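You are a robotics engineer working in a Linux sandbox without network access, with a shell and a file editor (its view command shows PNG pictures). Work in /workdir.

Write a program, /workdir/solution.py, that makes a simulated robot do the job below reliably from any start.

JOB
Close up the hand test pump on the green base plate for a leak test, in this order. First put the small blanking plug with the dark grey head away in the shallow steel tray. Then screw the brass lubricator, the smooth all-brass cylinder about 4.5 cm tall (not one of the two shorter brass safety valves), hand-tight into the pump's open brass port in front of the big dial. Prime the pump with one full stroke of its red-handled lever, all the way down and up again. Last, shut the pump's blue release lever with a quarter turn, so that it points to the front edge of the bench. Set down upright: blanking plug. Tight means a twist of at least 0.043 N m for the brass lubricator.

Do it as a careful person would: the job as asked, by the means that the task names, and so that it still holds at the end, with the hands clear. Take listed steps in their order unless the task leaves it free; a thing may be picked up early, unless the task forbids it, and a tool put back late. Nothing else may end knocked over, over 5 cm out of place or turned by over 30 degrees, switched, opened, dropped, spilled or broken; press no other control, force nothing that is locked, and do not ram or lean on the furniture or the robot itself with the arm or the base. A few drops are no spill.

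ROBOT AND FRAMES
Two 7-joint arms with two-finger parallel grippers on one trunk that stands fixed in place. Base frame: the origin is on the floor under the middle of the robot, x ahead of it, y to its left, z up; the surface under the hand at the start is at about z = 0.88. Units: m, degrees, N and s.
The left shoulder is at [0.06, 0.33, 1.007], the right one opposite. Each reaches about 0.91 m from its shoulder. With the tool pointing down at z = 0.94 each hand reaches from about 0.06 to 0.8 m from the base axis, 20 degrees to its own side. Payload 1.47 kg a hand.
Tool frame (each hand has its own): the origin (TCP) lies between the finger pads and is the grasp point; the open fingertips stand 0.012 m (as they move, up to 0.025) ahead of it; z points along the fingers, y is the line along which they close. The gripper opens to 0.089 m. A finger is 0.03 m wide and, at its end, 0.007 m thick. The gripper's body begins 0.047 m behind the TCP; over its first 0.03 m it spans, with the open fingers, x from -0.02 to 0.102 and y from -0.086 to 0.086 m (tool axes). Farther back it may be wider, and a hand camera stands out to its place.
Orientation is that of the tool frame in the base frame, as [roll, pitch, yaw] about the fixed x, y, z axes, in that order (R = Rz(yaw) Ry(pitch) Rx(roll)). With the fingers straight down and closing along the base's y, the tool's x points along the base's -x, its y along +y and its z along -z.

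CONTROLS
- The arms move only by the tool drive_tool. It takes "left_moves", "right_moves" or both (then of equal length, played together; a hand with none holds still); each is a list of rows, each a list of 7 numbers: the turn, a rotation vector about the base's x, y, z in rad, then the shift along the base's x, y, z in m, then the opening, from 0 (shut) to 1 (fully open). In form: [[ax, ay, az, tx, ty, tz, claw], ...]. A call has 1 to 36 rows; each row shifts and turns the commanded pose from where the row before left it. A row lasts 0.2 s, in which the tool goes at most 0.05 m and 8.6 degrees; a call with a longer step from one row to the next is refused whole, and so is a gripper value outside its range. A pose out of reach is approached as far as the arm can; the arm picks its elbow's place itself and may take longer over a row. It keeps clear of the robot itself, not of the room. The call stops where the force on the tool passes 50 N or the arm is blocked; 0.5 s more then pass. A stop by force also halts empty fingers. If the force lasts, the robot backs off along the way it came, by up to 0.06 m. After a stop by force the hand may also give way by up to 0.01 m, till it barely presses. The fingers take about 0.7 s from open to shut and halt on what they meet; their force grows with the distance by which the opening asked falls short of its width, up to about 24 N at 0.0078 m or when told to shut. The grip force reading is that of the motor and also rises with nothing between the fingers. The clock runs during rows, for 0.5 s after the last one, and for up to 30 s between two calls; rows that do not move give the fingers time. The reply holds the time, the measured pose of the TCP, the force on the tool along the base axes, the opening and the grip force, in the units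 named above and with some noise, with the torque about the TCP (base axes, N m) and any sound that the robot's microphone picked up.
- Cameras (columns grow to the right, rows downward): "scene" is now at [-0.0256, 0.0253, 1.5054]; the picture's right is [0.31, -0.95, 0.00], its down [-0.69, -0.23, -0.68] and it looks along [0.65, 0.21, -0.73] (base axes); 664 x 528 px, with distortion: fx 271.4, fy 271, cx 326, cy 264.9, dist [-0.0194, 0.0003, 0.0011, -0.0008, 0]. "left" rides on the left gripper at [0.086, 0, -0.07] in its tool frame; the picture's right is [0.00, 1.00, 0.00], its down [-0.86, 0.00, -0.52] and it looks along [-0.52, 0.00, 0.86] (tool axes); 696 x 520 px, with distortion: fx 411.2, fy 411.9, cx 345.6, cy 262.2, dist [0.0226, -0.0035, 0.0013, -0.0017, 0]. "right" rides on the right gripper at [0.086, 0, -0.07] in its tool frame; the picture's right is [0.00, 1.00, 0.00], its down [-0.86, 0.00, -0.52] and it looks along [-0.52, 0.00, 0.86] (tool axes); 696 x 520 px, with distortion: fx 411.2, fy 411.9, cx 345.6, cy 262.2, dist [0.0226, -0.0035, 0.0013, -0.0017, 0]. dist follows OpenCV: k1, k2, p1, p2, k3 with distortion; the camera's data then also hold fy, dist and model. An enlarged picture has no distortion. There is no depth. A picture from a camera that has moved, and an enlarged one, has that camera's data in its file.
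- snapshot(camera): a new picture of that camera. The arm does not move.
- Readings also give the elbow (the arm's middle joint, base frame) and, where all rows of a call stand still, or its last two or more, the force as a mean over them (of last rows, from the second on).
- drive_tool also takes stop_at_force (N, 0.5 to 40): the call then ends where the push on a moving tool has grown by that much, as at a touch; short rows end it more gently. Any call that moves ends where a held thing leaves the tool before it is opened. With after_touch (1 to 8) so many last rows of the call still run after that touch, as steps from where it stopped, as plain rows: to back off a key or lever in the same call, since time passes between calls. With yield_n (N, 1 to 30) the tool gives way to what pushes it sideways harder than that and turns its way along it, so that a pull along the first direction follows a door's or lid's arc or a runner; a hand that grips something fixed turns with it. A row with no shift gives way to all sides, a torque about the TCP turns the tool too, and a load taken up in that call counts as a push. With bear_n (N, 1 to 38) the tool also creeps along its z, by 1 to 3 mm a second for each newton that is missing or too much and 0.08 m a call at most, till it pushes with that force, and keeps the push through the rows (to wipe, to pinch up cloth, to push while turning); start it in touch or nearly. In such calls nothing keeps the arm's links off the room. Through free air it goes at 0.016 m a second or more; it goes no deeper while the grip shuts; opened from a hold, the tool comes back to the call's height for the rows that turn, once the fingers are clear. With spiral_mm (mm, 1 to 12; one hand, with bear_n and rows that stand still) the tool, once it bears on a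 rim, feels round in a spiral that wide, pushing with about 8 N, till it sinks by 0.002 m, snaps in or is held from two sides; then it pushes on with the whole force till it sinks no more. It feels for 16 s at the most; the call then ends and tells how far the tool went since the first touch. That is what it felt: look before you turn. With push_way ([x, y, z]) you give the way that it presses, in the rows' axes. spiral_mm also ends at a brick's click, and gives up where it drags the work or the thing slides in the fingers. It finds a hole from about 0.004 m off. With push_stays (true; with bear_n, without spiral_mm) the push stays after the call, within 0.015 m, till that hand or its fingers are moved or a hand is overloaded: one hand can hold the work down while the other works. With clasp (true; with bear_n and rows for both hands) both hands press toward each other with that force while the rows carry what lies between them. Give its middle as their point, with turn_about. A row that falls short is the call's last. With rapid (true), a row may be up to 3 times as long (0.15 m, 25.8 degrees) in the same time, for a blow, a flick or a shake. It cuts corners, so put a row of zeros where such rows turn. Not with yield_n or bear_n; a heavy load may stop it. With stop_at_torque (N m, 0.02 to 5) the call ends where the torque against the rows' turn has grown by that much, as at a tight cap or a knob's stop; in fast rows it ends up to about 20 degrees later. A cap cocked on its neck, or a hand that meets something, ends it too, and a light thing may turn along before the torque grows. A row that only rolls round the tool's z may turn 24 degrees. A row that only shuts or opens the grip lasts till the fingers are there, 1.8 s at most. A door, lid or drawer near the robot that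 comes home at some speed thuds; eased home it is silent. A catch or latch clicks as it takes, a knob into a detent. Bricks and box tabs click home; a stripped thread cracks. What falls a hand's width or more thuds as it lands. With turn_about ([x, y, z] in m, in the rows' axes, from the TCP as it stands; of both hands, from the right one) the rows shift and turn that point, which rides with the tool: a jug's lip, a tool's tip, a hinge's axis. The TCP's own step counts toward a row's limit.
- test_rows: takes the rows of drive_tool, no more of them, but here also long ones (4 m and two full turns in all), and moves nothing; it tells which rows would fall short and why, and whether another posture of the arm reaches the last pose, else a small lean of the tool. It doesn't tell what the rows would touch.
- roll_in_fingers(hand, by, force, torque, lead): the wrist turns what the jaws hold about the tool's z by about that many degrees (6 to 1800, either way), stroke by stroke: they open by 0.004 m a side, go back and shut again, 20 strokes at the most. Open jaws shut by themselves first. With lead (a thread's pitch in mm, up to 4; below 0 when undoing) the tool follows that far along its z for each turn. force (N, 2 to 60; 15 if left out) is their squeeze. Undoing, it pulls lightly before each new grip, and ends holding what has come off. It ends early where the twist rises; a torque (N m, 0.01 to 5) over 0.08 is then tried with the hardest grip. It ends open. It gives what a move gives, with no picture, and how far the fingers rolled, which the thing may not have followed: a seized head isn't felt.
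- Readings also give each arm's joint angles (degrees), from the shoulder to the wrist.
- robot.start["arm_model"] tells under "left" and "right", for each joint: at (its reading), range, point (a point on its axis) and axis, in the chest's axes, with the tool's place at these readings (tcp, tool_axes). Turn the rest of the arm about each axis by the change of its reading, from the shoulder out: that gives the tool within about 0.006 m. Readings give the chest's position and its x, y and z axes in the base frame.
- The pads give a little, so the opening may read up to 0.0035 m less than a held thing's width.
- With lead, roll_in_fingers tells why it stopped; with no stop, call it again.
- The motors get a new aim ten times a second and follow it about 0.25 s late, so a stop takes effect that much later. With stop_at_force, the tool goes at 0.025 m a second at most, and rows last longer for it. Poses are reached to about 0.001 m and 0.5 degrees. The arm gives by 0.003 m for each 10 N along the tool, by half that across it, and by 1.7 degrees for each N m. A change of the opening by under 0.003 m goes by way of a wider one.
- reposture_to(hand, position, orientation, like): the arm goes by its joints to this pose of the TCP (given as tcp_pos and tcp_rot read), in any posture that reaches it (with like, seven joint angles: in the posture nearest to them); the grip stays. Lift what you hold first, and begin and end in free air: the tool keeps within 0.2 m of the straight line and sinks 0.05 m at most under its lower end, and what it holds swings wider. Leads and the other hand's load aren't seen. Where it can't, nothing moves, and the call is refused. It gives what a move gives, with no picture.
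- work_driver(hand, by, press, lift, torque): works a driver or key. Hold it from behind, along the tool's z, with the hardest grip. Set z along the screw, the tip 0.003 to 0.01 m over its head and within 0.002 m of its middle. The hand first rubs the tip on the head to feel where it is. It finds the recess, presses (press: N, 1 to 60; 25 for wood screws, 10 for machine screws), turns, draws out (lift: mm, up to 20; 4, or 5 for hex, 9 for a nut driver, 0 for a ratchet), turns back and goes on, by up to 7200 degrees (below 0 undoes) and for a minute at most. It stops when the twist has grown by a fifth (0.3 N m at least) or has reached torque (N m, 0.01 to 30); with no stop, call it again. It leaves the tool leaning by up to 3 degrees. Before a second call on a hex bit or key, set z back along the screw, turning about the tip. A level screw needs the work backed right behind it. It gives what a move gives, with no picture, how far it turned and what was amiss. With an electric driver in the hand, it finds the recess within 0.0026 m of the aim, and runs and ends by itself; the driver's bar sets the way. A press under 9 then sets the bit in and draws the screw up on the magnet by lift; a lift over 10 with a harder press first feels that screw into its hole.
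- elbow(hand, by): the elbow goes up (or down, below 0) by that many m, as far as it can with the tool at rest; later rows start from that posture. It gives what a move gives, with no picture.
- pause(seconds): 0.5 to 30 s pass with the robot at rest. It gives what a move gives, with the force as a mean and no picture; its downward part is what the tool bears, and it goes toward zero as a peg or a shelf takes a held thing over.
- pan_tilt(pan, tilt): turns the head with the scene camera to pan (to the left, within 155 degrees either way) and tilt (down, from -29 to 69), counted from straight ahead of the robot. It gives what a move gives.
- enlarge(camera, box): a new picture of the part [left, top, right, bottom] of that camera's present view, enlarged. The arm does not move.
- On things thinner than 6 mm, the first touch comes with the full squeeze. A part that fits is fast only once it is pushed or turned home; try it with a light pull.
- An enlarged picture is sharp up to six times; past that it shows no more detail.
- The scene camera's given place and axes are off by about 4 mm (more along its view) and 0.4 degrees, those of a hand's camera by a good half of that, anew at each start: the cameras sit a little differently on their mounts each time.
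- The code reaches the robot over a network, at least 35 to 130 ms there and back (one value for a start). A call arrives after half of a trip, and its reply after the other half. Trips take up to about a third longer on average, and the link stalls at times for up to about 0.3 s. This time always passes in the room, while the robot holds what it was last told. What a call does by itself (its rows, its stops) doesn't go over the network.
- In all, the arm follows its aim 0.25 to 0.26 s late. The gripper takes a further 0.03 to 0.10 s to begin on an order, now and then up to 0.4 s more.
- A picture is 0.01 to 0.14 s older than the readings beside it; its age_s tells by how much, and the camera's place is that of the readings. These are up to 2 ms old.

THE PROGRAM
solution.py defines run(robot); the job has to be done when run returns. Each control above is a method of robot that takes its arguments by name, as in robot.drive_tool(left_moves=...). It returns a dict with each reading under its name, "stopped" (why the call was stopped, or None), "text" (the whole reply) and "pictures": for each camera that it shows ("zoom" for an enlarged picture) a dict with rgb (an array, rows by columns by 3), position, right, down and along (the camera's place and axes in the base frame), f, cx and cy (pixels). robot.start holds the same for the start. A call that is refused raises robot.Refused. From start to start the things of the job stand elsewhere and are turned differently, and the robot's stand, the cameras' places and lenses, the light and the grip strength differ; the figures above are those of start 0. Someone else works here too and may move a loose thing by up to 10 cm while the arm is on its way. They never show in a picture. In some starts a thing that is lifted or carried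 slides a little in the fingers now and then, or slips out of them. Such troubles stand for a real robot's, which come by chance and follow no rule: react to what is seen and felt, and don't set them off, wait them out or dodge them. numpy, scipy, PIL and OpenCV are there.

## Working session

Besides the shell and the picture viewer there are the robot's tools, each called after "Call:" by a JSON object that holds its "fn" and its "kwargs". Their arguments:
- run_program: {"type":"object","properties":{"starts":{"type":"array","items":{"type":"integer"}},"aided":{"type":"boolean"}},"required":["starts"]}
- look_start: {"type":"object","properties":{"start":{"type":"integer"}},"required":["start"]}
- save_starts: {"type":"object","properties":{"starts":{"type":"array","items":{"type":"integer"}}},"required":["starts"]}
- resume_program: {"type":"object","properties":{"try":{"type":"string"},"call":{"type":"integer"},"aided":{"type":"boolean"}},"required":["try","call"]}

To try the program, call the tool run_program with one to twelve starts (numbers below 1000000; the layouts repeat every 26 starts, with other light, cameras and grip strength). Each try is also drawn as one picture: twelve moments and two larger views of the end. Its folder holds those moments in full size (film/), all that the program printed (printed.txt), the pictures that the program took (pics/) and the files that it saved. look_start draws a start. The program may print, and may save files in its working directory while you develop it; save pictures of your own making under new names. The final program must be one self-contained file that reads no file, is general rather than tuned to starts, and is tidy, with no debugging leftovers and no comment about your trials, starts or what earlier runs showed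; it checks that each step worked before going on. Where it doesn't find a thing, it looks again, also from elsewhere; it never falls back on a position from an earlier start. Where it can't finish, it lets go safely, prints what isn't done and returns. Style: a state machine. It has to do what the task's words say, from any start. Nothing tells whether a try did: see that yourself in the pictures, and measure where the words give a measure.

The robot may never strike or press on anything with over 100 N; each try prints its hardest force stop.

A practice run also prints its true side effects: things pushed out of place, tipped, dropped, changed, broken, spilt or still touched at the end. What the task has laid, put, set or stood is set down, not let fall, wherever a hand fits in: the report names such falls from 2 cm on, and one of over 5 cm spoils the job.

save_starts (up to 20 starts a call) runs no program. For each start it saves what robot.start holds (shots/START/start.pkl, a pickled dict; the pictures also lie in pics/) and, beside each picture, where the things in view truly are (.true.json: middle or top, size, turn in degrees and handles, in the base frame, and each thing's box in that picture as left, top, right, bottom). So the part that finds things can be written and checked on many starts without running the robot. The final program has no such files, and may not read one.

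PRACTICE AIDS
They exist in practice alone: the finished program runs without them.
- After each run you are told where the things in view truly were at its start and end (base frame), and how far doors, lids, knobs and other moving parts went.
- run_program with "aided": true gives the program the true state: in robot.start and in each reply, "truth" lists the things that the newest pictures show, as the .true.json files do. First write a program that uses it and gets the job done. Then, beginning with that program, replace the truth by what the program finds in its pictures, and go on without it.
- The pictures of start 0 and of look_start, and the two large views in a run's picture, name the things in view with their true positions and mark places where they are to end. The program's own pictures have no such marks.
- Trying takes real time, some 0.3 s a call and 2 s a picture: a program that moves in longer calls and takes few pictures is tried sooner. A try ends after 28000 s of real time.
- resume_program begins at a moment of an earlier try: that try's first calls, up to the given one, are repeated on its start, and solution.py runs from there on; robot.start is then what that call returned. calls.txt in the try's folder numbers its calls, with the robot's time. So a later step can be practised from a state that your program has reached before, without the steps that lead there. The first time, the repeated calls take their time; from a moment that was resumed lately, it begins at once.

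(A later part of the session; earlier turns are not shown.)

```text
truly, at the end (base frame, m): steel parts tray top [0.48, 0.174, 0.883], turned -124.0 degrees; test port middle [0.545, 0.015, 0.898], turned -90.0 degrees; pump lever middle [0.534, -0.08, 1.033], turned to -0.0 degrees (shut 0.0, open 30.0); release lever middle [0.535, -0.181, 0.929], turned to 90.0 degrees (shut 0.0, open 90.0); brass lubricator middle [0.545, 0.015, 0.925], turned -90.0 degrees; gauge needle middle [0.64, 0.023, 0.984], turned to -0.0 degrees (shut 0.0, open 272.0); pump ram middle [0.645, -0.08, 0.96], slid to 0.0 (shut -0.001, open 0.02); steel parts tray middle [0.48, 0.174, 0.891], turned -34.0 degrees; index card middle [0.335, 0.052, 0.88], turned -87.0 degrees; rubber stamp middle [0.32, -0.083, 0.919], turned -80.0 degrees; sponge middle [0.82, 0.08, 0.896]; pen middle [0.25, 0.037, 0.885], turned -85.0 degrees; polishing mop middle [0.43, -0.44, 0.985], turned to 0.0 degrees (shut 0.0, open 360.0); scrap tin middle [0.87, -0.08, 0.903], turned -90.0 degrees; polisher switch middle [0.362, -0.433, 0.908], turned to 0.0 degrees (shut 0.0, open 50.0); pipe offcut middle [0.887, -0.081, 0.887], turned -90.0 degrees
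truly, parts that move: pump lever turns from 0 (shut) to 30 (open) degrees: -0 at the start, -0 to -0 on the way, -0 at the end; release lever turns from 0 (shut) to 90 (open) degrees: 90 at the start, 90 to 90 on the way, 90 at the end; polishing mop turns from 0 (shut) to 360 (open) degrees: 0 at the start, 0 to 0 on the way, 0 at the end; polisher switch turns from 0 (shut) to 50 (open) degrees: 0 at the start, 0 to 0 on the way, 0 at the end; gauge needle turns from 0 (shut) to 272 (open) degrees: -0 at the start, -0 to -0 on the way, -0 at the end; valve lever turns from 0 (shut) to 60 (open) degrees: -0 at the start, -0 to -0 on the way, -0 at the end; pump ram slides from -1 (shut) to 20 (open) mm: 0 at the start, 0 to 0 on the way, 0 at the end
 0.1753, 0.9773] gap 0.0404 0.0 J [10, -5, 10, 120, 1, 64, -160] el1.30  plug [0.182, 0.433, 0.895] t0 ator [0.35, 0.167, 0.902] t0 tray [0.48, 0.174, 0.883] t   
above    t24.8 [0.3484, 0.1644, 1.0803] gap 0.0446 0.1 J [11, -30, 14, 125, 7, 84, -157] el1.28  plug [0.182, 0.433, 0.895] t0 ator [0.35, 0.167, 0.902] t0 tray [0.48, 0.174, 0.883] t   
hover    t26.1 [0.3504, 0.1676, 0.9677] gap 0.0446 0.1 J [12, -28, 16, 142, 8, 65, -158] el1.29  plug [0.182, 0.433, 0.895] t0 ator [0.35, 0.167, 0.902] t0 tray [0.48, 0.174, 0.883] t   
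around   t27.3 [0.351, 0.1678, 0.9237] gap 0.044 0.1 J [12, -25, 16, 147, 8, 57, -158] el1.30  plug [0.182, 0.433, 0.895] t0 ator [0.35, 0.167, 0.902] t0 tray [0.48, 0.174, 0.883] t   
shut     t29.5 [0.3525, 0.1679, 0.9238] gap 0.024 27.8 J [12, -24, 16, 147, 8, 57, -158] el1.30  plug [0.182, 0.433, 0.895] t0 ator [0.35, 0.168, 0.903] t1 tray [0.48, 0.174, 0.883] t   
lifted   t30.8 [0.3472, 0.1683, 0.9731] gap 0.024 27.5 J [13, -29, 15, 142, 8, 66, -157] el1.29  plug [0.182, 0.433, 0.895] t0 ator [0.345, 0.168, 0.952] t1 tray [0.48, 0.174, 0.883] t   
overport t33.2 [0.5476, 0.0156, 0.9766] gap 0.024 28.0 J [17, 22, 20, 87, -8, 72, -142] el1.26  plug [0.182, 0.433, 0.895] t0 ator [0.546, 0.016, 0.955] t0 tray [0.48, 0.174, 0.883] t   
wait     t36.8 [0.5473, 0.0164, 0.9761] gap 0.024 27.9 J [17, 22, 20, 88, -8, 72, -142] el1.26  plug [0.182, 0.433, 0.895] t0 ator [0.545, 0.016, 0.955] t0 tray [0.48, 0.174, 0.883] t   
low      t38.0 [0.544, 0.0133, 0.9525] gap 0.024 27.2 J [17, 23, 20, 91, -8, 68, -141] el1.26  plug [0.182, 0.433, 0.895] t0 ator [0.542, 0.013, 0.931] t0 tray [0.48, 0.174, 0.883] t   
touch    t39.3 [0.5442, 0.0129, 0.9519] gap 0.024 27.4 J [17, 23, 20, 91, -8, 68, -141] el1.26  plug [0.182, 0.433, 0.895] t0 ator [0.542, 0.013, 0.93] t0 tray [0.48, 0.174, 0.883] t stopped in row 4 (left hand): the force on the tool changed by as much as was asked; the commanded pose now lies on the row's line, as far along as the tool got  
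spiral   t43.6 [0.5473, 0.0148, 0.9466] gap 0.024 28.0 J [16, 24, 20, 90, -9, 68, -142] el1.26  plug [0.182, 0.433, 0.895] t0 ator [0.545, 0.015, 0.925] t0 tray [0.48, 0.174, 0.883] t stopped in row 3 (left hand): it sank and bears again, or is held from two sides; the commanded pose is now the measured one  
up       t46.0 [0.5465, 0.0141, 0.997] gap 0.0396 0.0 J [17, 23, 21, 84, -8, 76, -142] el1.26  plug [0.182, 0.433, 0.895] t0 ator [0.545, 0.015, 0.925] t0 tray [0.48, 0.174, 0.883] t

start 5: the program ran to its end; ended at 57 s after 27 calls; force stops 0; side effects: blank plug tipped; picture: runs/009_start5/film.png
truly, at the start (base frame, m): blanking plug middle [0.407, 0.501, 0.895], turned -39.0 degrees; steel parts tray top [0.699, 0.253, 0.883], turned -118.0 degrees; test port middle [0.595, 0.065, 0.898], turned -90.0 degrees; pump lever middle [0.584, -0.03, 1.033], turned to -0.0 degrees (shut 0.0, open 30.0); release lever middle [0.585, -0.131, 0.929], turned to 90.0 degrees (shut 0.0, open 90.0); brass lubricator middle [0.4, 0.228, 0.902], turned -90.0 degrees; rubber stamp middle [0.37, -0.022, 0.919], turned -80.0 degrees; pen middle [0.3, 0.098, 0.885], turned -85.0 degrees; index card middle [0.385, 0.113, 0.88], turned -87.0 degrees; polishing mop middle [0.48, -0.39, 0.985], turned to 0.0 degrees (shut 0.0, open 360.0)
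truly, at the end (base frame, m): blanking plug middle [0.447, 0.515, 0.891], turned 38.0 degrees; steel parts tray top [0.699, 0.253, 0.883], turned -118.0 degrees; test port middle [0.595, 0.065, 0.898], turned -90.0 degrees; pump lever middle [0.584, -0.03, 1.033], turned to -0.0 degrees (shut 0.0, open 30.0); release lever middle [0.585, -0.131, 0.929], turned to 90.0 degrees (shut 0.0, open 90.0); brass lubricator middle [0.595, 0.065, 0.925], turned -93.0 degrees; gauge needle middle [0.69, 0.073, 0.984], turned to -0.0 degrees (shut 0.0, open 272.0); steel parts tray middle [0.699, 0.253, 0.891], turned -28.0 degrees; index card middle [0.385, 0.113, 0.88], turned -87.0 degrees; rubber stamp middle [0.37, -0.022, 0.919], turned -80.0 degrees; sponge middle [0.87, 0.13, 0.896]; pen middle [0.3, 0.098, 0.885], turned -85.0 degrees; polishing mop middle [0.48, -0.39, 0.985], turned to 0.0 degrees (shut 0.0, open 360.0); scrap tin middle [0.92, -0.03, 0.903], turned -90.0 degrees; polisher switch middle [0.412, -0.383, 0.908], turned to 0.0 degrees (shut 0.0, open 50.0); ink pad middle [0.29, -0.425, 0.888], turned -90.0 degrees
truly, parts that move: pump lever turns from 0 (shut) to 30 (open) degrees: -0 at the start, -0 to -0 on the way, -0 at the end; release lever turns from 0 (shut) to 90 (open) degrees: 90 at the start, 90 to 90 on the way, 90 at the end; polishing mop turns from 0 (shut) to 360 (open) degrees: 0 at the start, 0 to 0 on the way, 0 at the end; polisher switch turns from 0 (shut) to 50 (open) degrees: 0 at the start, 0 to 0 on the way, 0 at the end; valve adjuster turns from -180 (shut) to 180 (open) degrees: -0 at the start, -0 to -0 on the way, -0 at the end; gauge needle turns from 0 (shut) to 272 (open) degrees: -0 at the start, -0 to -0 on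 the way, -0 at the end; pump ram slides from -1 (shut) to 20 (open) mm: 0 at the start, 0 to 0 on the way, 0 at the end
3] el1.20  plug [0.447, 0.515, 0.891] t90 ator [0.4, 0.228, 0.902] t0 tray [0.699, 0.253, 0.883] t   
above    t33.4 [0.4007, 0.2276, 1.0801] gap 0.0448 0.0 J [88, -44, -48, 120, -31, 92, -129] el1.24  plug [0.447, 0.515, 0.891] t90 ator [0.4, 0.228, 0.902] t0 tray [0.699, 0.253, 0.883] t   
hover    t34.9 [0.3995, 0.2267, 0.9697] gap 0.0448 0.1 J [87, -46, -56, 136, -38, 78, -127] el1.23  plug [0.447, 0.515, 0.891] t90 ator [0.4, 0.228, 0.902] t0 tray [0.699, 0.253, 0.883] t   
around   t36.3 [0.3992, 0.2288, 0.9226] gap 0.0448 0.0 J [87, -45, -62, 141, -42, 70, -126] el1.23  plug [0.447, 0.515, 0.891] t90 ator [0.4, 0.228, 0.902] t0 tray [0.699, 0.253, 0.883] t   
shut     t38.3 [0.3991, 0.2287, 0.9226] gap 0.024 18.8 J [87, -45, -62, 141, -42, 70, -126] el1.23  plug [0.447, 0.515, 0.891] t90 ator [0.4, 0.229, 0.903] t0 tray [0.699, 0.253, 0.883] t   
lifted   t39.8 [0.401, 0.2297, 0.9709] gap 0.024 18.9 J [86, -46, -56, 136, -38, 78, -126] el1.23  plug [0.447, 0.515, 0.891] t90 ator [0.402, 0.23, 0.951] t0 tray [0.699, 0.253, 0.883] t   
overport t42.2 [0.5925, 0.0639, 0.976] gap 0.024 19.5 J [162, -43, -112, 80, -40, 83, -131] el1.21  plug [0.447, 0.515, 0.891] t90 ator [0.593, 0.064, 0.956] t1 tray [0.699, 0.253, 0.883] t   
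wait     t45.7 [0.592, 0.064, 0.9755] gap 0.024 19.1 J [162, -43, -112, 80, -40, 83, -131] el1.21  plug [0.447, 0.515, 0.891] t90 ator [0.593, 0.064, 0.955] t1 tray [0.699, 0.253, 0.883] t   
low      t46.9 [0.5962, 0.0646, 0.9534] gap 0.024 19.1 J [162, -45, -113, 82, -41, 81, -130] el1.20  plug [0.447, 0.515, 0.891] t90 ator [0.597, 0.065, 0.933] t1 tray [0.699, 0.253, 0.883] t   
touch    t48.5 [0.5975, 0.0648, 0.9506] gap 0.024 19.2 J [162, -45, -113, 82, -42, 81, -130] el1.20  plug [0.447, 0.515, 0.891] t90 ator [0.598, 0.065, 0.93] t1 tray [0.699, 0.253, 0.883] t stopped in row 5 (left hand): the force on the tool changed by as much as was asked; the commanded pose now lies on the row's line, as far along as the tool got  
spiral   t54.9 [0.5943, 0.065, 0.9454] gap 0.024 18.8 J [160, -45, -112, 84, -42, 79, -130] el1.20  plug [0.447, 0.515, 0.891] t90 ator [0.595, 0.065, 0.925] t0 tray [0.699, 0.253, 0.883] t stopped in row 3 (left hand): it sank and bears again, or is held from two sides; the commanded pose is now the measured one  
up       t57.2 [0.5935, 0.0647, 0.9959] gap 0.0402 0.0 J [162, -44, -109, 78, -40, 86, -131] el1.21  plug [0.447, 0.515, 0.891] t90 ator [0.595, 0.065, 0.925] t0 tray [0.699, 0.253, 0.883] t

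start 7: the program ran to its end; ended at 43 s after 22 calls; force stops 0; side effects: lubricator tipped; picture: runs/009_start7/film.png
truly, at the start (base frame, m): blanking plug middle [0.244, 0.133, 0.895], turned 59.0 degrees; steel parts tray top [0.606, 0.111, 0.883], turned -82.0 degrees; test port middle [0.595, -0.035, 0.898], turned -90.0 degrees; pump lever middle [0.584, -0.13, 1.033], turned to -0.0 degrees (shut 0.0, open 30.0); release lever middle [0.585, -0.231, 0.929], turned to 90.0 degrees (shut 0.0, open 90.0); rubber stamp middle [0.418, -0.25, 0.919], turned -80.0 degrees; brass lubricator middle [0.448, 0.0, 0.902], turned -90.0 degrees; pen middle [0.348, -0.13, 0.885], turned -85.0 degrees; index card middle [0.433, -0.115, 0.88], turned -87.0 degrees; polishing mop middle [0.48, -0.49, 0.985], turned to 0.0 degrees (shut 0.0, open 360.0)
truly, at the end (base frame, m): blanking plug middle [0.483, 0.09, 0.895], turned 32.0 degrees; steel parts tray top [0.606, 0.111, 0.883], turned -82.0 degrees; test port middle [0.595, -0.035, 0.898], turned -90.0 degrees; pump lever middle [0.584, -0.13, 1.033], turned to -0.0 degrees (shut 0.0, open 30.0); release lever middle [0.585, -0.231, 0.929], turned to 90.0 degrees (shut 0.0, open 90.0); gauge needle middle [0.689, -0.027, 0.984], turned to -0.0 degrees (shut 0.0, open 272.0); pump ram middle [0.695, -0.13, 0.96], slid to 0.0 (shut -0.001, open 0.02); brass lubricator middle [0.46, -0.058, 0.892], turned -170.0 degrees; steel parts tray middle [0.606, 0.111, 0.891], turned 8.0 degrees; index card middle [0.433, -0.116, 0.88], turned -87.0 degrees; pen middle [0.348, -0.13, 0.885], turned -85.0 degrees; rubber stamp middle [0.418, -0.25, 0.919], turned -80.0 degrees; sponge middle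 [0.87, 0.03, 0.896]; scrap tin middle [0.92, -0.13, 0.903], turned -90.0 degrees; polishing mop middle [0.48, -0.49, 0.985], turned to 0.0 degrees (shut 0.0, open 360.0); pipe union middle [0.741, 0.31, 0.889], turned -91.0 degrees
truly, parts that move: pump lever turns from 0 (shut) to 30 (open) degrees: -0 at the start, -0 to -0 on the way, -0 at the end; release lever turns from 0 (shut) to 90 (open) degrees: 90 at the start, 90 to 90 on the way, 90 at the end; polishing mop turns from 0 (shut) to 360 (open) degrees: 0 at the start, 0 to 0 on the way, 0 at the end; polisher switch turns from 0 (shut) to 50 (open) degrees: 0 at the start, 0 to 0 on the way, 0 at the end; gauge needle turns from 0 (shut) to 272 (open) degrees: -0 at the start, -0 to -0 on the way, -0 at the end; pump ram slides from -1 (shut) to 20 (open) mm: 0 at the start, 0 to 0 on the way, 0 at the end
    t17.5 [0.6055, 0.1116, 0.9173] gap 0.0002 20.4 J [25, 25, -4, 92, 2, 63, -159] el1.25  plug [0.483, 0.09, 0.895] t0 ator [0.448, 0.0, 0.902] t0 tray [0.606, 0.111, 0.883] t   
open     t20.0 [0.6055, 0.1115, 0.9174] gap 0.0401 0.0 J [25, 25, -4, 92, 2, 63, -159] el1.25  plug [0.483, 0.09, 0.895] t0 ator [0.448, 0.0, 0.902] t0 tray [0.606, 0.111, 0.883] t   
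up       t21.6 [0.6041, 0.111, 0.9754] gap 0.0401 0.1 J [25, 23, -3, 86, 1, 72, -159] el1.26  plug [0.483, 0.09, 0.895] t0 ator [0.448, 0.0, 0.902] t0 tray [0.606, 0.111, 0.883] t   
above    t23.6 [0.4474, -0.0012, 1.0797] gap 0.0439 0.1 J [36, 6, 5, 91, -1, 83, -139] el1.29  plug [0.483, 0.09, 0.895] t0 ator [0.448, 0.0, 0.902] t0 tray [0.606, 0.111, 0.883] t   
hover    t24.9 [0.4496, 0.0004, 0.9719] gap 0.0439 0.1 J [35, 8, 5, 107, -1, 66, -139] el1.29  plug [0.483, 0.09, 0.895] t0 ator [0.448, 0.0, 0.902] t0 tray [0.606, 0.111, 0.883] t   
around   t26.3 [0.4485, -0.0004, 0.9222] gap 0.0439 0.1 J [35, 10, 6, 112, -1, 58, -139] el1.29  plug [0.483, 0.09, 0.895] t0 ator [0.448, 0.0, 0.902] t0 tray [0.606, 0.111, 0.883] t   
shut     t28.5 [0.4485, -0.0, 0.9223] gap 0.0243 24.8 J [35, 10, 6, 112, -1, 58, -139] el1.28  plug [0.483, 0.09, 0.895] t0 ator [0.448, 0.0, 0.903] t0 tray [0.606, 0.111, 0.883] t   
lifted   t30.7 [0.448, 0.0008, 0.9704] gap 0.0 20.4 J [34, 8, 6, 107, 0, 65, -139] el1.29  plug [0.483, 0.09, 0.895] t0 ator [0.46, -0.058, 0.892] t90 tray [0.606, 0.111, 0.883] t stopped in row 4 (left hand): the held thing left the tool; the commanded pose is now the measured one  
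overport t32.5 [0.5944, -0.0359, 0.9746] gap 0.0 20.4 J [31, 38, 5, 62, -3, 80, -144] el1.21  plug [0.483, 0.09, 0.895] t0 ator [0.46, -0.058, 0.892] t90 tray [0.606, 0.111, 0.883] t   
wait     t36.1 [0.594, -0.036, 0.9743] gap 0.0 20.7 J [32, 38, 5, 63, -3, 80, -144] el1.21  plug [0.483, 0.09, 0.895] t0 ator [0.46, -0.058, 0.892] t90 tray [0.606, 0.111, 0.883] t   
low      t37.2 [0.5957, -0.0354, 0.9552] gap 0.0 20.8 J [31, 38, 5, 65, -3, 77, -144] el1.20  plug [0.483, 0.09, 0.895] t0 ator [0.46, -0.058, 0.892] t90 tray [0.606, 0.111, 0.883] t   
touch    t40.2 [0.5958, -0.0345, 0.9433] gap 0.0 20.4 J [31, 38, 5, 68, -3, 75, -144] el1.20  plug [0.483, 0.09, 0.895] t0 ator [0.46, -0.058, 0.892] t90 tray [0.606, 0.111, 0.883] t   
up       t42.7 [0.5965, -0.0346, 0.9914] gap 0.0399 0.0 J [31, 39, 6, 59, -3, 83, -144] el1.21  plug [0.483, 0.09, 0.895] t0 ator [0.46, -0.058, 0.892] t90 tray [0.606, 0.111, 0.883] t

start 10: the program ran to its end; ended at 42 s after 22 calls; force stops 0; side effects: none; picture: runs/009_start10/film.png
truly, at the start (base frame, m): blanking plug middle [0.16, 0.085, 0.895], turned -11.0 degrees; steel parts tray top [0.548, 0.147, 0.883], turned 81.0 degrees; test port middle [0.545, 0.015, 0.898], turned -90.0 degrees; pump lever middle [0.534, -0.08, 1.033], turned to -0.0 degrees (shut 0.0, open 30.0); release lever middle [0.535, -0.181, 0.929], turned to 90.0 degrees (shut 0.0, open 90.0); brass lubricator middle [0.279, 0.05, 0.902], turned -90.0 degrees; rubber stamp middle [0.249, -0.2, 0.919], turned -80.0 degrees; index card middle [0.264, -0.065, 0.88], turned -87.0 degrees; pen middle [0.179, -0.08, 0.885], turned -85.0 degrees; gauge needle middle [0.64, 0.023, 0.984], turned to -0.0 degrees (shut 0.0, open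 272.0)
truly, at the end (base frame, m): blanking plug middle [0.548, 0.146, 0.899], turned -11.0 degrees; steel parts tray top [0.548, 0.147, 0.883], turned 81.0 degrees; test port middle [0.545, 0.015, 0.898], turned -90.0 degrees; pump lever middle [0.534, -0.08, 1.033], turned to -0.0 degrees (shut 0.0, open 30.0); release lever middle [0.535, -0.181, 0.929], turned to 90.0 degrees (shut 0.0, open 90.0); brass lubricator middle [0.545, 0.015, 0.925], turned -89.0 degrees; gauge needle middle [0.64, 0.023, 0.984], turned to -0.0 degrees (shut 0.0, open 272.0); pump ram middle [0.645, -0.08, 0.96], slid to 0.0 (shut -0.001, open 0.02); steel parts tray middle [0.548, 0.147, 0.891], turned 171.0 degrees; sponge middle [0.82, 0.08, 0.896]; index card middle [0.264, -0.065, 0.88], turned -87.0 degrees; polishing mop middle [0.43, -0.44, 0.985], turned to 0.0 degrees (shut 0.0, open 360.0); scrap tin middle [0.87, -0.08, 0.903], turned -90.0 degrees; polisher switch middle [0.362, -0.433, 0.908], turned to 0.0 degrees (shut 0.0, open 50.0); rubber stamp middle [0.249, -0.2, 0.919], turned -80.0 degrees; pipe union middle [0.691, 0.36, 0.889], turned -91.0 degrees
truly, parts that move: pump lever turns from 0 (shut) to 30 (open) degrees: -0 at the start, -0 to -0 on the way, -0 at the end; release lever turns from 0 (shut) to 90 (open) degrees: 90 at the start, 90 to 90 on the way, 90 at the end; gauge needle turns from 0 (shut) to 272 (open) degrees: -0 at the start, -0 to -0 on the way, -0 at the end; polishing mop turns from 0 (shut) to 360 (open) degrees: 0 at the start, 0 to 0 on the way, 0 at the end; polisher switch turns from 0 (shut) to 50 (open) degrees: 0 at the start, 0 to 0 on the way, 0 at the end; pump ram slides from -1 (shut) to 20 (open) mm: 0 at the start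, 0 to 0 on the way, 0 at the end; valve lever turns from 0 (shut) to 60 (open) degrees: -0 at the start, -0 to -0 on the way, -0 at the end
s was asked; the commanded pose now lies on the row's line, as far along as the tool got  
open     t19.6 [0.5485, 0.1456, 0.9235] gap 0.0404 0.1 J [25, 12, -4, 110, 1, 58, -160] el1.29  plug [0.548, 0.146, 0.899] t0 ator [0.279, 0.05, 0.902] t0 tray [0.548, 0.147, 0.883] t   
up       t21.1 [0.5481, 0.1458, 0.9836] gap 0.0404 0.0 J [24, 9, -4, 103, 0, 67, -160] el1.29  plug [0.548, 0.146, 0.899] t0 ator [0.279, 0.05, 0.902] t0 tray [0.548, 0.147, 0.883] t   
above    t23.7 [0.2781, 0.0508, 1.0804] gap 0.0443 0.0 J [38, -25, 11, 122, 5, 83, -132] el1.29  plug [0.548, 0.146, 0.899] t0 ator [0.279, 0.05, 0.902] t0 tray [0.548, 0.147, 0.883] t   
hover    t25.0 [0.28, 0.0496, 0.9701] gap 0.0443 0.0 J [38, -22, 12, 138, 5, 64, -132] el1.30  plug [0.548, 0.146, 0.899] t0 ator [0.279, 0.05, 0.902] t0 tray [0.548, 0.147, 0.883] t   
around   t26.4 [0.2796, 0.0499, 0.9226] gap 0.0443 0.0 J [39, -19, 13, 144, 5, 56, -133] el1.30  plug [0.548, 0.146, 0.899] t0 ator [0.279, 0.05, 0.902] t0 tray [0.548, 0.147, 0.883] t   
shut     t28.6 [0.2795, 0.0501, 0.9224] gap 0.0239 27.5 J [39, -20, 12, 144, 5, 55, -133] el1.30  plug [0.548, 0.146, 0.899] t0 ator [0.279, 0.05, 0.903] t1 tray [0.548, 0.147, 0.883] t   
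lifted   t29.9 [0.278, 0.0502, 0.9694] gap 0.0239 27.1 J [39, -23, 12, 138, 5, 64, -132] el1.30  plug [0.548, 0.146, 0.899] t0 ator [0.278, 0.05, 0.949] t0 tray [0.548, 0.147, 0.883] t   
overport t32.3 [0.546, 0.0139, 0.9753] gap 0.0239 26.8 J [29, 21, 5, 88, -2, 71, -146] el1.26  plug [0.548, 0.146, 0.899] t0 ator [0.546, 0.014, 0.955] t0 tray [0.548, 0.147, 0.883] t   
wait     t35.8 [0.5457, 0.0137, 0.9748] gap 0.0239 27.5 J [29, 21, 5, 88, -2, 71, -146] el1.26  plug [0.548, 0.146, 0.899] t0 ator [0.545, 0.014, 0.955] t0 tray [0.548, 0.147, 0.883] t   
low      t37.0 [0.5448, 0.0148, 0.9548] gap 0.0239 26.8 J [29, 22, 5, 91, -2, 68, -146] el1.26  plug [0.548, 0.146, 0.899] t0 ator [0.544, 0.015, 0.935] t0 tray [0.548, 0.147, 0.883] t   
touch    t39.6 [0.5455, 0.0148, 0.9453] gap 0.0239 27.4 J [29, 22, 5, 92, -2, 66, -146] el1.26  plug [0.548, 0.146, 0.899] t0 ator [0.545, 0.015, 0.925] t0 tray [0.548, 0.147, 0.883] t stopped in row 11 (left hand): the force on the tool changed by as much as was asked; the commanded pose now lies on the row's line, as far along as the tool got  
up       t42.0 [0.5458, 0.0155, 0.9955] gap 0.04 0.1 J [29, 21, 5, 86, -2, 74, -146] el1.26  plug [0.548, 0.146, 0.899] t0 ator [0.545, 0.015, 0.925] t0 tray [0.548, 0.147, 0.883] t

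start 12: the program ran to its end; ended at 50 s after 23 calls; force stops 0; side effects: none; picture: runs/009_start12/film.png
truly, at the start (base frame, m): blanking plug middle [0.216, 0.389, 0.895], turned -54.0 degrees; steel parts tray top [0.313, 0.277, 0.883], turned 12.0 degrees; test port middle [0.595, 0.015, 0.898], turned -90.0 degrees; pump lever middle [0.584, -0.08, 1.033], turned to -0.0 degrees (shut 0.0, open 30.0); release lever middle [0.585, -0.181, 0.929], turned to 90.0 degrees (shut 0.0, open 90.0); rubber stamp middle [0.37, -0.106, 0.919], turned -80.0 degrees; brass lubricator middle [0.4, 0.144, 0.902], turned -90.0 degrees; pen middle [0.3, 0.014, 0.885], turned -85.0 degrees; index card middle [0.385, 0.029, 0.88], turned -87.0 degrees
truly, at the end (base frame, m): blanking plug middle [0.311, 0.277, 0.899], turned -86.0 degrees; steel parts tray top [0.313, 0.277, 0.883], turned 12.0 degrees; test port middle [0.595, 0.015, 0.898], turned -90.0 degrees; pump lever middle [0.584, -0.08, 1.033], turned to -0.0 degrees (shut 0.0, open 30.0); release lever middle [0.585, -0.181, 0.929], turned to 90.0 degrees (shut 0.0, open 90.0); brass lubricator middle [0.595, 0.015, 0.925], turned -89.0 degrees; gauge needle middle [0.69, 0.023, 0.984], turned to -0.0 degrees (shut 0.0, open 272.0); pump ram middle [0.695, -0.08, 0.96], slid to 0.0 (shut -0.001, open 0.02); index card middle [0.385, 0.029, 0.88], turned -87.0 degrees; rubber stamp middle [0.37, -0.106, 0.919], turned -80.0 degrees; sponge middle [0.87, 0.08, 0.896]; pen middle [0.3, 0.014, 0.885], turned -85.0 degrees; polishing mop middle [0.48, -0.44, 0.985], turned to 0.0 degrees (shut 0.0, open 360.0); scrap tin middle [0.92, -0.08, 0.903], turned -90.0 degrees; polisher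 switch middle [0.412, -0.433, 0.908], turned to 0.0 degrees (shut 0.0, open 50.0); pipe union middle [0.741, 0.36, 0.889], turned -91.0 degrees
truly, parts that move: pump lever turns from 0 (shut) to 30 (open) degrees: -0 at the start, -0 to -0 on the way, -0 at the end; release lever turns from 0 (shut) to 90 (open) degrees: 90 at the start, 90 to 90 on the way, 90 at the end; polishing mop turns from 0 (shut) to 360 (open) degrees: 0 at the start, 0 to 0 on the way, 0 at the end; polisher switch turns from 0 (shut) to 50 (open) degrees: 0 at the start, 0 to 0 on the way, 0 at the end; gauge needle turns from 0 (shut) to 272 (open) degrees: -0 at the start, -0 to -0 on the way, -0 at the end; pump ram slides from -1 (shut) to 20 (open) mm: 0 at the start, 0 to 0 on the way, 0 at the end
2, 0.2759, 0.9849] gap 0.0402 0.2 J [21, -45, -7, 151, -5, 74, -154] el1.25  plug [0.311, 0.277, 0.899] t0 ator [0.4, 0.144, 0.902] t0 tray [0.313, 0.277, 0.883] t   
above    t24.0 [0.3979, 0.1475, 1.0802] gap 0.0448 0.1 J [30, -18, -1, 117, 0, 81, -151] el1.30  plug [0.311, 0.277, 0.899] t0 ator [0.4, 0.144, 0.902] t0 tray [0.313, 0.277, 0.883] t   
hover    t25.4 [0.4025, 0.1433, 0.9713] gap 0.0448 0.0 J [30, -15, -1, 132, 0, 63, -151] el1.30  plug [0.311, 0.277, 0.899] t0 ator [0.4, 0.144, 0.902] t0 tray [0.313, 0.277, 0.883] t   
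around   t26.8 [0.402, 0.1425, 0.9224] gap 0.0448 0.0 J [30, -12, -1, 138, 0, 54, -151] el1.30  plug [0.311, 0.277, 0.899] t0 ator [0.4, 0.144, 0.902] t0 tray [0.313, 0.277, 0.883] t   
shut     t29.2 [0.4021, 0.1426, 0.9226] gap 0.024 18.3 J [30, -12, -1, 138, 0, 54, -152] el1.30  plug [0.311, 0.277, 0.899] t0 ator [0.4, 0.142, 0.902] t0 tray [0.313, 0.277, 0.883] t   
lifted   t30.7 [0.3998, 0.1444, 0.969] gap 0.024 19.1 J [30, -16, -1, 133, 0, 63, -151] el1.30  plug [0.311, 0.277, 0.899] t0 ator [0.398, 0.144, 0.949] t0 tray [0.313, 0.277, 0.883] t   
overport t32.9 [0.5962, 0.0116, 0.9752] gap 0.024 18.7 J [30, 31, 1, 73, 0, 76, -149] el1.23  plug [0.311, 0.277, 0.899] t0 ator [0.594, 0.011, 0.955] t0 tray [0.313, 0.277, 0.883] t   
wait     t36.5 [0.5957, 0.0121, 0.9745] gap 0.024 19.5 J [30, 31, 1, 73, 0, 76, -149] el1.23  plug [0.311, 0.277, 0.899] t0 ator [0.594, 0.012, 0.954] t0 tray [0.313, 0.277, 0.883] t   
low      t37.7 [0.5941, 0.0167, 0.9551] gap 0.024 19.0 J [30, 30, 1, 78, 0, 72, -149] el1.23  plug [0.311, 0.277, 0.899] t0 ator [0.592, 0.017, 0.935] t0 tray [0.313, 0.277, 0.883] t   
touch    t40.0 [0.5947, 0.0167, 0.9503] gap 0.024 18.9 J [30, 31, 1, 78, 0, 72, -149] el1.23  plug [0.311, 0.277, 0.899] t0 ator [0.593, 0.017, 0.93] t0 tray [0.313, 0.277, 0.883] t stopped in row 9 (left hand): the force on the tool changed by as much as was asked; the commanded pose now lies on the row's line, as far along as the tool got  
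spiral   t47.6 [0.5966, 0.015, 0.9455] gap 0.024 18.9 J [29, 31, 2, 78, -1, 70, -149] el1.23  plug [0.311, 0.277, 0.899] t0 ator [0.595, 0.015, 0.925] t0 tray [0.313, 0.277, 0.883] t stopped in row 3 (left hand): it sank and bears again, or is held from two sides; the commanded pose is now the measured one  
up       t50.1 [0.5964, 0.0163, 0.9962] gap 0.04 0.1 J [29, 30, 2, 71, -1, 78, -149] el1.23  plug [0.311, 0.277, 0.899] t0 ator [0.595, 0.015, 0.925] t0 tray [0.313, 0.277, 0.883] t

start 16: the program ran to its end; ended at 53 s after 26 calls; force stops 0; side effects: none; picture: runs/009_start16/film.png
truly, at the start (base frame, m): blanking plug middle [0.352, 0.542, 0.895], turned -64.0 degrees; steel parts tray top [0.608, 0.172, 0.883], turned 17.0 degrees; test port middle [0.545, 0.015, 0.898], turned -90.0 degrees; pump lever middle [0.534, -0.08, 1.033], turned to -0.0 degrees (shut 0.0, open 30.0); release lever middle [0.535, -0.181, 0.929], turned to 90.0 degrees (shut 0.0, open 90.0); brass lubricator middle [0.35, 0.185, 0.902], turned -90.0 degrees; rubber stamp middle [0.32, -0.065, 0.919], turned -80.0 degrees; index card middle [0.335, 0.07, 0.88], turned -87.0 degrees; pen middle [0.25, 0.055, 0.885], turned -85.0 degrees; gauge needle middle [0.639, 0.023, 0.984], turned to -0.0 degrees (shut 0.0, open 272.0)
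truly, at the end (base frame, m): blanking plug middle [0.609, 0.173, 0.899], turned -94.0 degrees; steel parts tray top [0.608, 0.172, 0.883], turned 17.0 degrees; test port middle [0.545, 0.015, 0.898], turned -90.0 degrees; pump lever middle [0.534, -0.08, 1.033], turned to -0.0 degrees (shut 0.0, open 30.0); release lever middle [0.535, -0.181, 0.929], turned to 90.0 degrees (shut 0.0, open 90.0); brass lubricator middle [0.545, 0.015, 0.925], turned -90.0 degrees; gauge needle middle [0.639, 0.023, 0.984], turned to -0.0 degrees (shut 0.0, open 272.0); pump ram middle [0.645, -0.08, 0.96], slid to 0.0 (shut -0.001, open 0.02); steel parts tray middle [0.608, 0.172, 0.891], turned 107.0 degrees; index card middle [0.335, 0.07, 0.88], turned -87.0 degrees; rubber stamp middle [0.32, -0.065, 0.919], turned -80.0 degrees; sponge middle [0.82, 0.08, 0.896]; polishing mop middle [0.43, -0.44, 0.985], turned to 0.0 degrees (shut 0.0, open 360.0); pen middle [0.25, 0.055, 0.885], turned -85.0 degrees; scrap tin middle [0.87, -0.08, 0.903], turned -90.0 degrees; polisher switch middle [0.362, -0.433, 0.908], turned to 0.0 degrees (shut 0.0, open 50.0)
truly, parts that move: pump lever turns from 0 (shut) to 30 (open) degrees: -0 at the start, -0 to -0 on the way, -0 at the end; release lever turns from 0 (shut) to 90 (open) degrees: 90 at the start, 90 to 90 on the way, 90 at the end; gauge needle turns from 0 (shut) to 272 (open) degrees: -0 at the start, -0 to -0 on the way, -0 at the end; polishing mop turns from 0 (shut) to 360 (open) degrees: 0 at the start, 0 to 0 on the way, 0 at the end; polisher switch turns from 0 (shut) to 50 (open) degrees: 0 at the start, 0 to 0 on the way, 0 at the end; valve adjuster turns from -180 (shut) to 180 (open) degrees: -0 at the start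, -0 to -0 on the way, -0 at the end; valve lever turns from 0 (shut) to 60 (open) degrees: -0 at the start, -0 to -0 on the way, -0 at the end; pump ram slides from -1 (shut) to 20 (open) mm: 0 at the start, 0 to 0 on the way, 0 at the end
3, -41, 90, 16, 73, -170] el1.26  plug [0.609, 0.173, 0.899] t0 ator [0.35, 0.185, 0.902] t0 tray [0.608, 0.172, 0.883] t   
above    t28.1 [0.3507, 0.1847, 1.0782] gap 0.0438 0.2 J [61, -34, -25, 126, -14, 86, -139] el1.28  plug [0.609, 0.173, 0.899] t0 ator [0.35, 0.185, 0.902] t0 tray [0.608, 0.172, 0.883] t   
hover    t29.5 [0.3479, 0.1838, 0.9691] gap 0.0438 0.0 J [59, -33, -28, 143, -16, 68, -138] el1.28  plug [0.609, 0.173, 0.899] t0 ator [0.35, 0.185, 0.902] t0 tray [0.608, 0.172, 0.883] t   
around   t30.9 [0.3503, 0.1858, 0.9237] gap 0.0438 0.1 J [59, -30, -30, 149, -17, 59, -139] el1.28  plug [0.609, 0.173, 0.899] t0 ator [0.35, 0.185, 0.902] t0 tray [0.608, 0.172, 0.883] t   
shut     t33.3 [0.3503, 0.1858, 0.9237] gap 0.0239 27.5 J [59, -30, -30, 149, -17, 59, -139] el1.28  plug [0.609, 0.173, 0.899] t0 ator [0.35, 0.186, 0.903] t0 tray [0.608, 0.172, 0.883] t   
lifted   t34.7 [0.3503, 0.1849, 0.9723] gap 0.0239 27.6 J [60, -34, -29, 143, -16, 68, -138] el1.28  plug [0.609, 0.173, 0.899] t0 ator [0.35, 0.185, 0.951] t1 tray [0.608, 0.172, 0.883] t   
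overport t37.1 [0.5454, 0.0165, 0.9742] gap 0.0239 26.8 J [59, 24, -33, 88, 13, 72, -155] el1.26  plug [0.609, 0.173, 0.899] t0 ator [0.545, 0.016, 0.953] t0 tray [0.608, 0.172, 0.883] t   
wait     t40.7 [0.5449, 0.0169, 0.974] gap 0.0239 27.7 J [59, 24, -33, 89, 13, 71, -155] el1.26  plug [0.609, 0.173, 0.899] t0 ator [0.545, 0.017, 0.953] t0 tray [0.608, 0.172, 0.883] t   
low      t41.9 [0.5444, 0.0133, 0.9546] gap 0.0239 27.3 J [61, 25, -34, 91, 15, 69, -156] el1.25  plug [0.609, 0.173, 0.899] t0 ator [0.544, 0.013, 0.933] t0 tray [0.608, 0.172, 0.883] t   
touch    t43.6 [0.545, 0.0136, 0.9514] gap 0.0239 27.0 J [61, 25, -34, 91, 15, 68, -156] el1.25  plug [0.609, 0.173, 0.899] t0 ator [0.545, 0.013, 0.93] t0 tray [0.608, 0.172, 0.883] t stopped in row 6 (left hand): the force on the tool changed by as much as was asked; the commanded pose now lies on the row's line, as far along as the tool got  
spiral   t51.0 [0.5449, 0.0149, 0.9465] gap 0.0239 26.9 J [60, 25, -33, 91, 14, 68, -156] el1.25  plug [0.609, 0.173, 0.899] t0 ator [0.545, 0.015, 0.925] t0 tray [0.608, 0.172, 0.883] t stopped in row 3 (left hand): it sank and bears again, or is held from two sides; the commanded pose is now the measured one  
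up       t53.4 [0.546, 0.015, 0.9969] gap 0.0394 0.0 J [59, 24, -33, 85, 13, 75, -155] el1.26  plug [0.609, 0.173, 0.899] t0 ator [0.545, 0.015, 0.925] t0 tray [0.608, 0.172, 0.883] t

start 17: the program ran to its end; ended at 46 s after 22 calls; force stops 0; side effects: none; picture: runs/009_start17/film.png
truly, at the start (base frame, m): blanking plug middle [0.372, 0.525, 0.895], turned -57.0 degrees; steel parts tray top [0.743, 0.169, 0.883], turned 4.0 degrees; test port middle [0.595, 0.015, 0.898], turned -90.0 degrees; pump lever middle [0.584, -0.08, 1.033], turned to -0.0 degrees (shut 0.0, open 30.0); release lever middle [0.585, -0.181, 0.929], turned to 90.0 degrees (shut 0.0, open 90.0); brass lubricator middle [0.4, 0.149, 0.902], turned -90.0 degrees; pen middle [0.3, 0.019, 0.885], turned -85.0 degrees; rubber stamp middle [0.37, -0.101, 0.919], turned -80.0 degrees; index card middle [0.385, 0.034, 0.88], turned -87.0 degrees
truly, at the end (base frame, m): blanking plug middle [0.743, 0.168, 0.899], turned -102.0 degrees; steel parts tray top [0.743, 0.169, 0.883], turned 4.0 degrees; test port middle [0.595, 0.015, 0.898], turned -90.0 degrees; pump lever middle [0.584, -0.08, 1.033], turned to -0.0 degrees (shut 0.0, open 30.0); release lever middle [0.585, -0.181, 0.929], turned to 90.0 degrees (shut 0.0, open 90.0); brass lubricator middle [0.595, 0.015, 0.925], turned -90.0 degrees; gauge needle middle [0.689, 0.023, 0.984], turned to -0.0 degrees (shut 0.0, open 272.0); pump ram middle [0.695, -0.08, 0.96], slid to 0.0 (shut -0.001, open 0.02); steel parts tray middle [0.743, 0.169, 0.891], turned 94.0 degrees; index card middle [0.385, 0.034, 0.88], turned -87.0 degrees; rubber stamp middle [0.37, -0.101, 0.919], turned -80.0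 degrees; sponge middle [0.87, 0.08, 0.896]; pen middle [0.3, 0.019, 0.885], turned -85.0 degrees; polishing mop middle [0.48, -0.44, 0.985], turned to 0.0 degrees (shut 0.0, open 360.0); scrap tin middle [0.92, -0.08, 0.903], turned -90.0 degrees; polisher switch middle [0.412, -0.433, 0.908], turned to 0.0 degrees (shut 0.0, open 50.0)
truly, parts that move: pump lever turns from 0 (shut) to 30 (open) degrees: -0 at the start, -0 to -0 on the way, -0 at the end; release lever turns from 0 (shut) to 90 (open) degrees: 90 at the start, 90 to 90 on the way, 90 at the end; polishing mop turns from 0 (shut) to 360 (open) degrees: 0 at the start, 0 to 0 on the way, 0 at the end; polisher switch turns from 0 (shut) to 50 (open) degrees: 0 at the start, 0 to 0 on the way, 0 at the end; valve adjuster turns from -180 (shut) to 180 (open) degrees: -0 at the start, -0 to -0 on the way, -0 at the end; gauge needle turns from 0 (shut) to 272 (open) degrees: -0 at the start, -0 to -0 on the way, -0 at the end; pump ram slides from -1 (shut) to 20 (open) mm: 0 at the start, 0 to 0 on the way, 0 at the end
he commanded pose now lies on the row's line, as far along as the tool got  
open     t22.7 [0.7427, 0.168, 0.9234] gap 0.0394 0.1 J [32, 44, -27, 69, 16, 60, -167] el1.19  plug [0.743, 0.168, 0.899] t0 ator [0.4, 0.149, 0.902] t0 tray [0.743, 0.169, 0.883] t   
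up       t24.4 [0.7435, 0.1683, 0.9836] gap 0.0394 0.0 J [30, 43, -27, 60, 15, 70, -166] el1.19  plug [0.743, 0.168, 0.899] t0 ator [0.4, 0.149, 0.902] t0 tray [0.743, 0.169, 0.883] t   
above    t27.3 [0.3984, 0.1486, 1.0819] gap 0.0448 0.0 J [55, -20, -22, 117, -8, 82, -145] el1.30  plug [0.743, 0.168, 0.899] t0 ator [0.4, 0.149, 0.902] t0 tray [0.743, 0.169, 0.883] t   
hover    t28.7 [0.4012, 0.1507, 0.9681] gap 0.0448 0.1 J [54, -18, -24, 133, -8, 63, -146] el1.30  plug [0.743, 0.168, 0.899] t0 ator [0.4, 0.149, 0.902] t0 tray [0.743, 0.169, 0.883] t   
around   t30.3 [0.4, 0.1485, 0.9232] gap 0.0448 0.2 J [54, -14, -24, 138, -7, 55, -146] el1.30  plug [0.743, 0.168, 0.899] t0 ator [0.4, 0.149, 0.902] t0 tray [0.743, 0.169, 0.883] t   
shut     t32.3 [0.4, 0.1485, 0.9232] gap 0.0241 19.8 J [54, -14, -24, 138, -7, 55, -146] el1.30  plug [0.743, 0.168, 0.899] t0 ator [0.4, 0.149, 0.903] t0 tray [0.743, 0.169, 0.883] t   
lifted   t33.7 [0.3991, 0.1485, 0.9695] gap 0.0241 19.6 J [53, -18, -23, 133, -8, 64, -145] el1.30  plug [0.743, 0.168, 0.899] t0 ator [0.399, 0.148, 0.949] t0 tray [0.743, 0.169, 0.883] t   
overport t35.9 [0.5953, 0.0139, 0.9775] gap 0.0241 19.8 J [47, 32, -24, 73, 13, 77, -157] el1.23  plug [0.743, 0.168, 0.899] t0 ator [0.595, 0.014, 0.957] t0 tray [0.743, 0.169, 0.883] t   
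wait     t39.5 [0.5952, 0.0141, 0.977] gap 0.0241 19.8 J [47, 32, -24, 74, 13, 77, -157] el1.23  plug [0.743, 0.168, 0.899] t0 ator [0.595, 0.014, 0.956] t0 tray [0.743, 0.169, 0.883] t   
low      t40.7 [0.5942, 0.0137, 0.9528] gap 0.0241 20.3 J [47, 33, -24, 77, 13, 73, -157] el1.23  plug [0.743, 0.168, 0.899] t0 ator [0.594, 0.014, 0.932] t0 tray [0.743, 0.169, 0.883] t   
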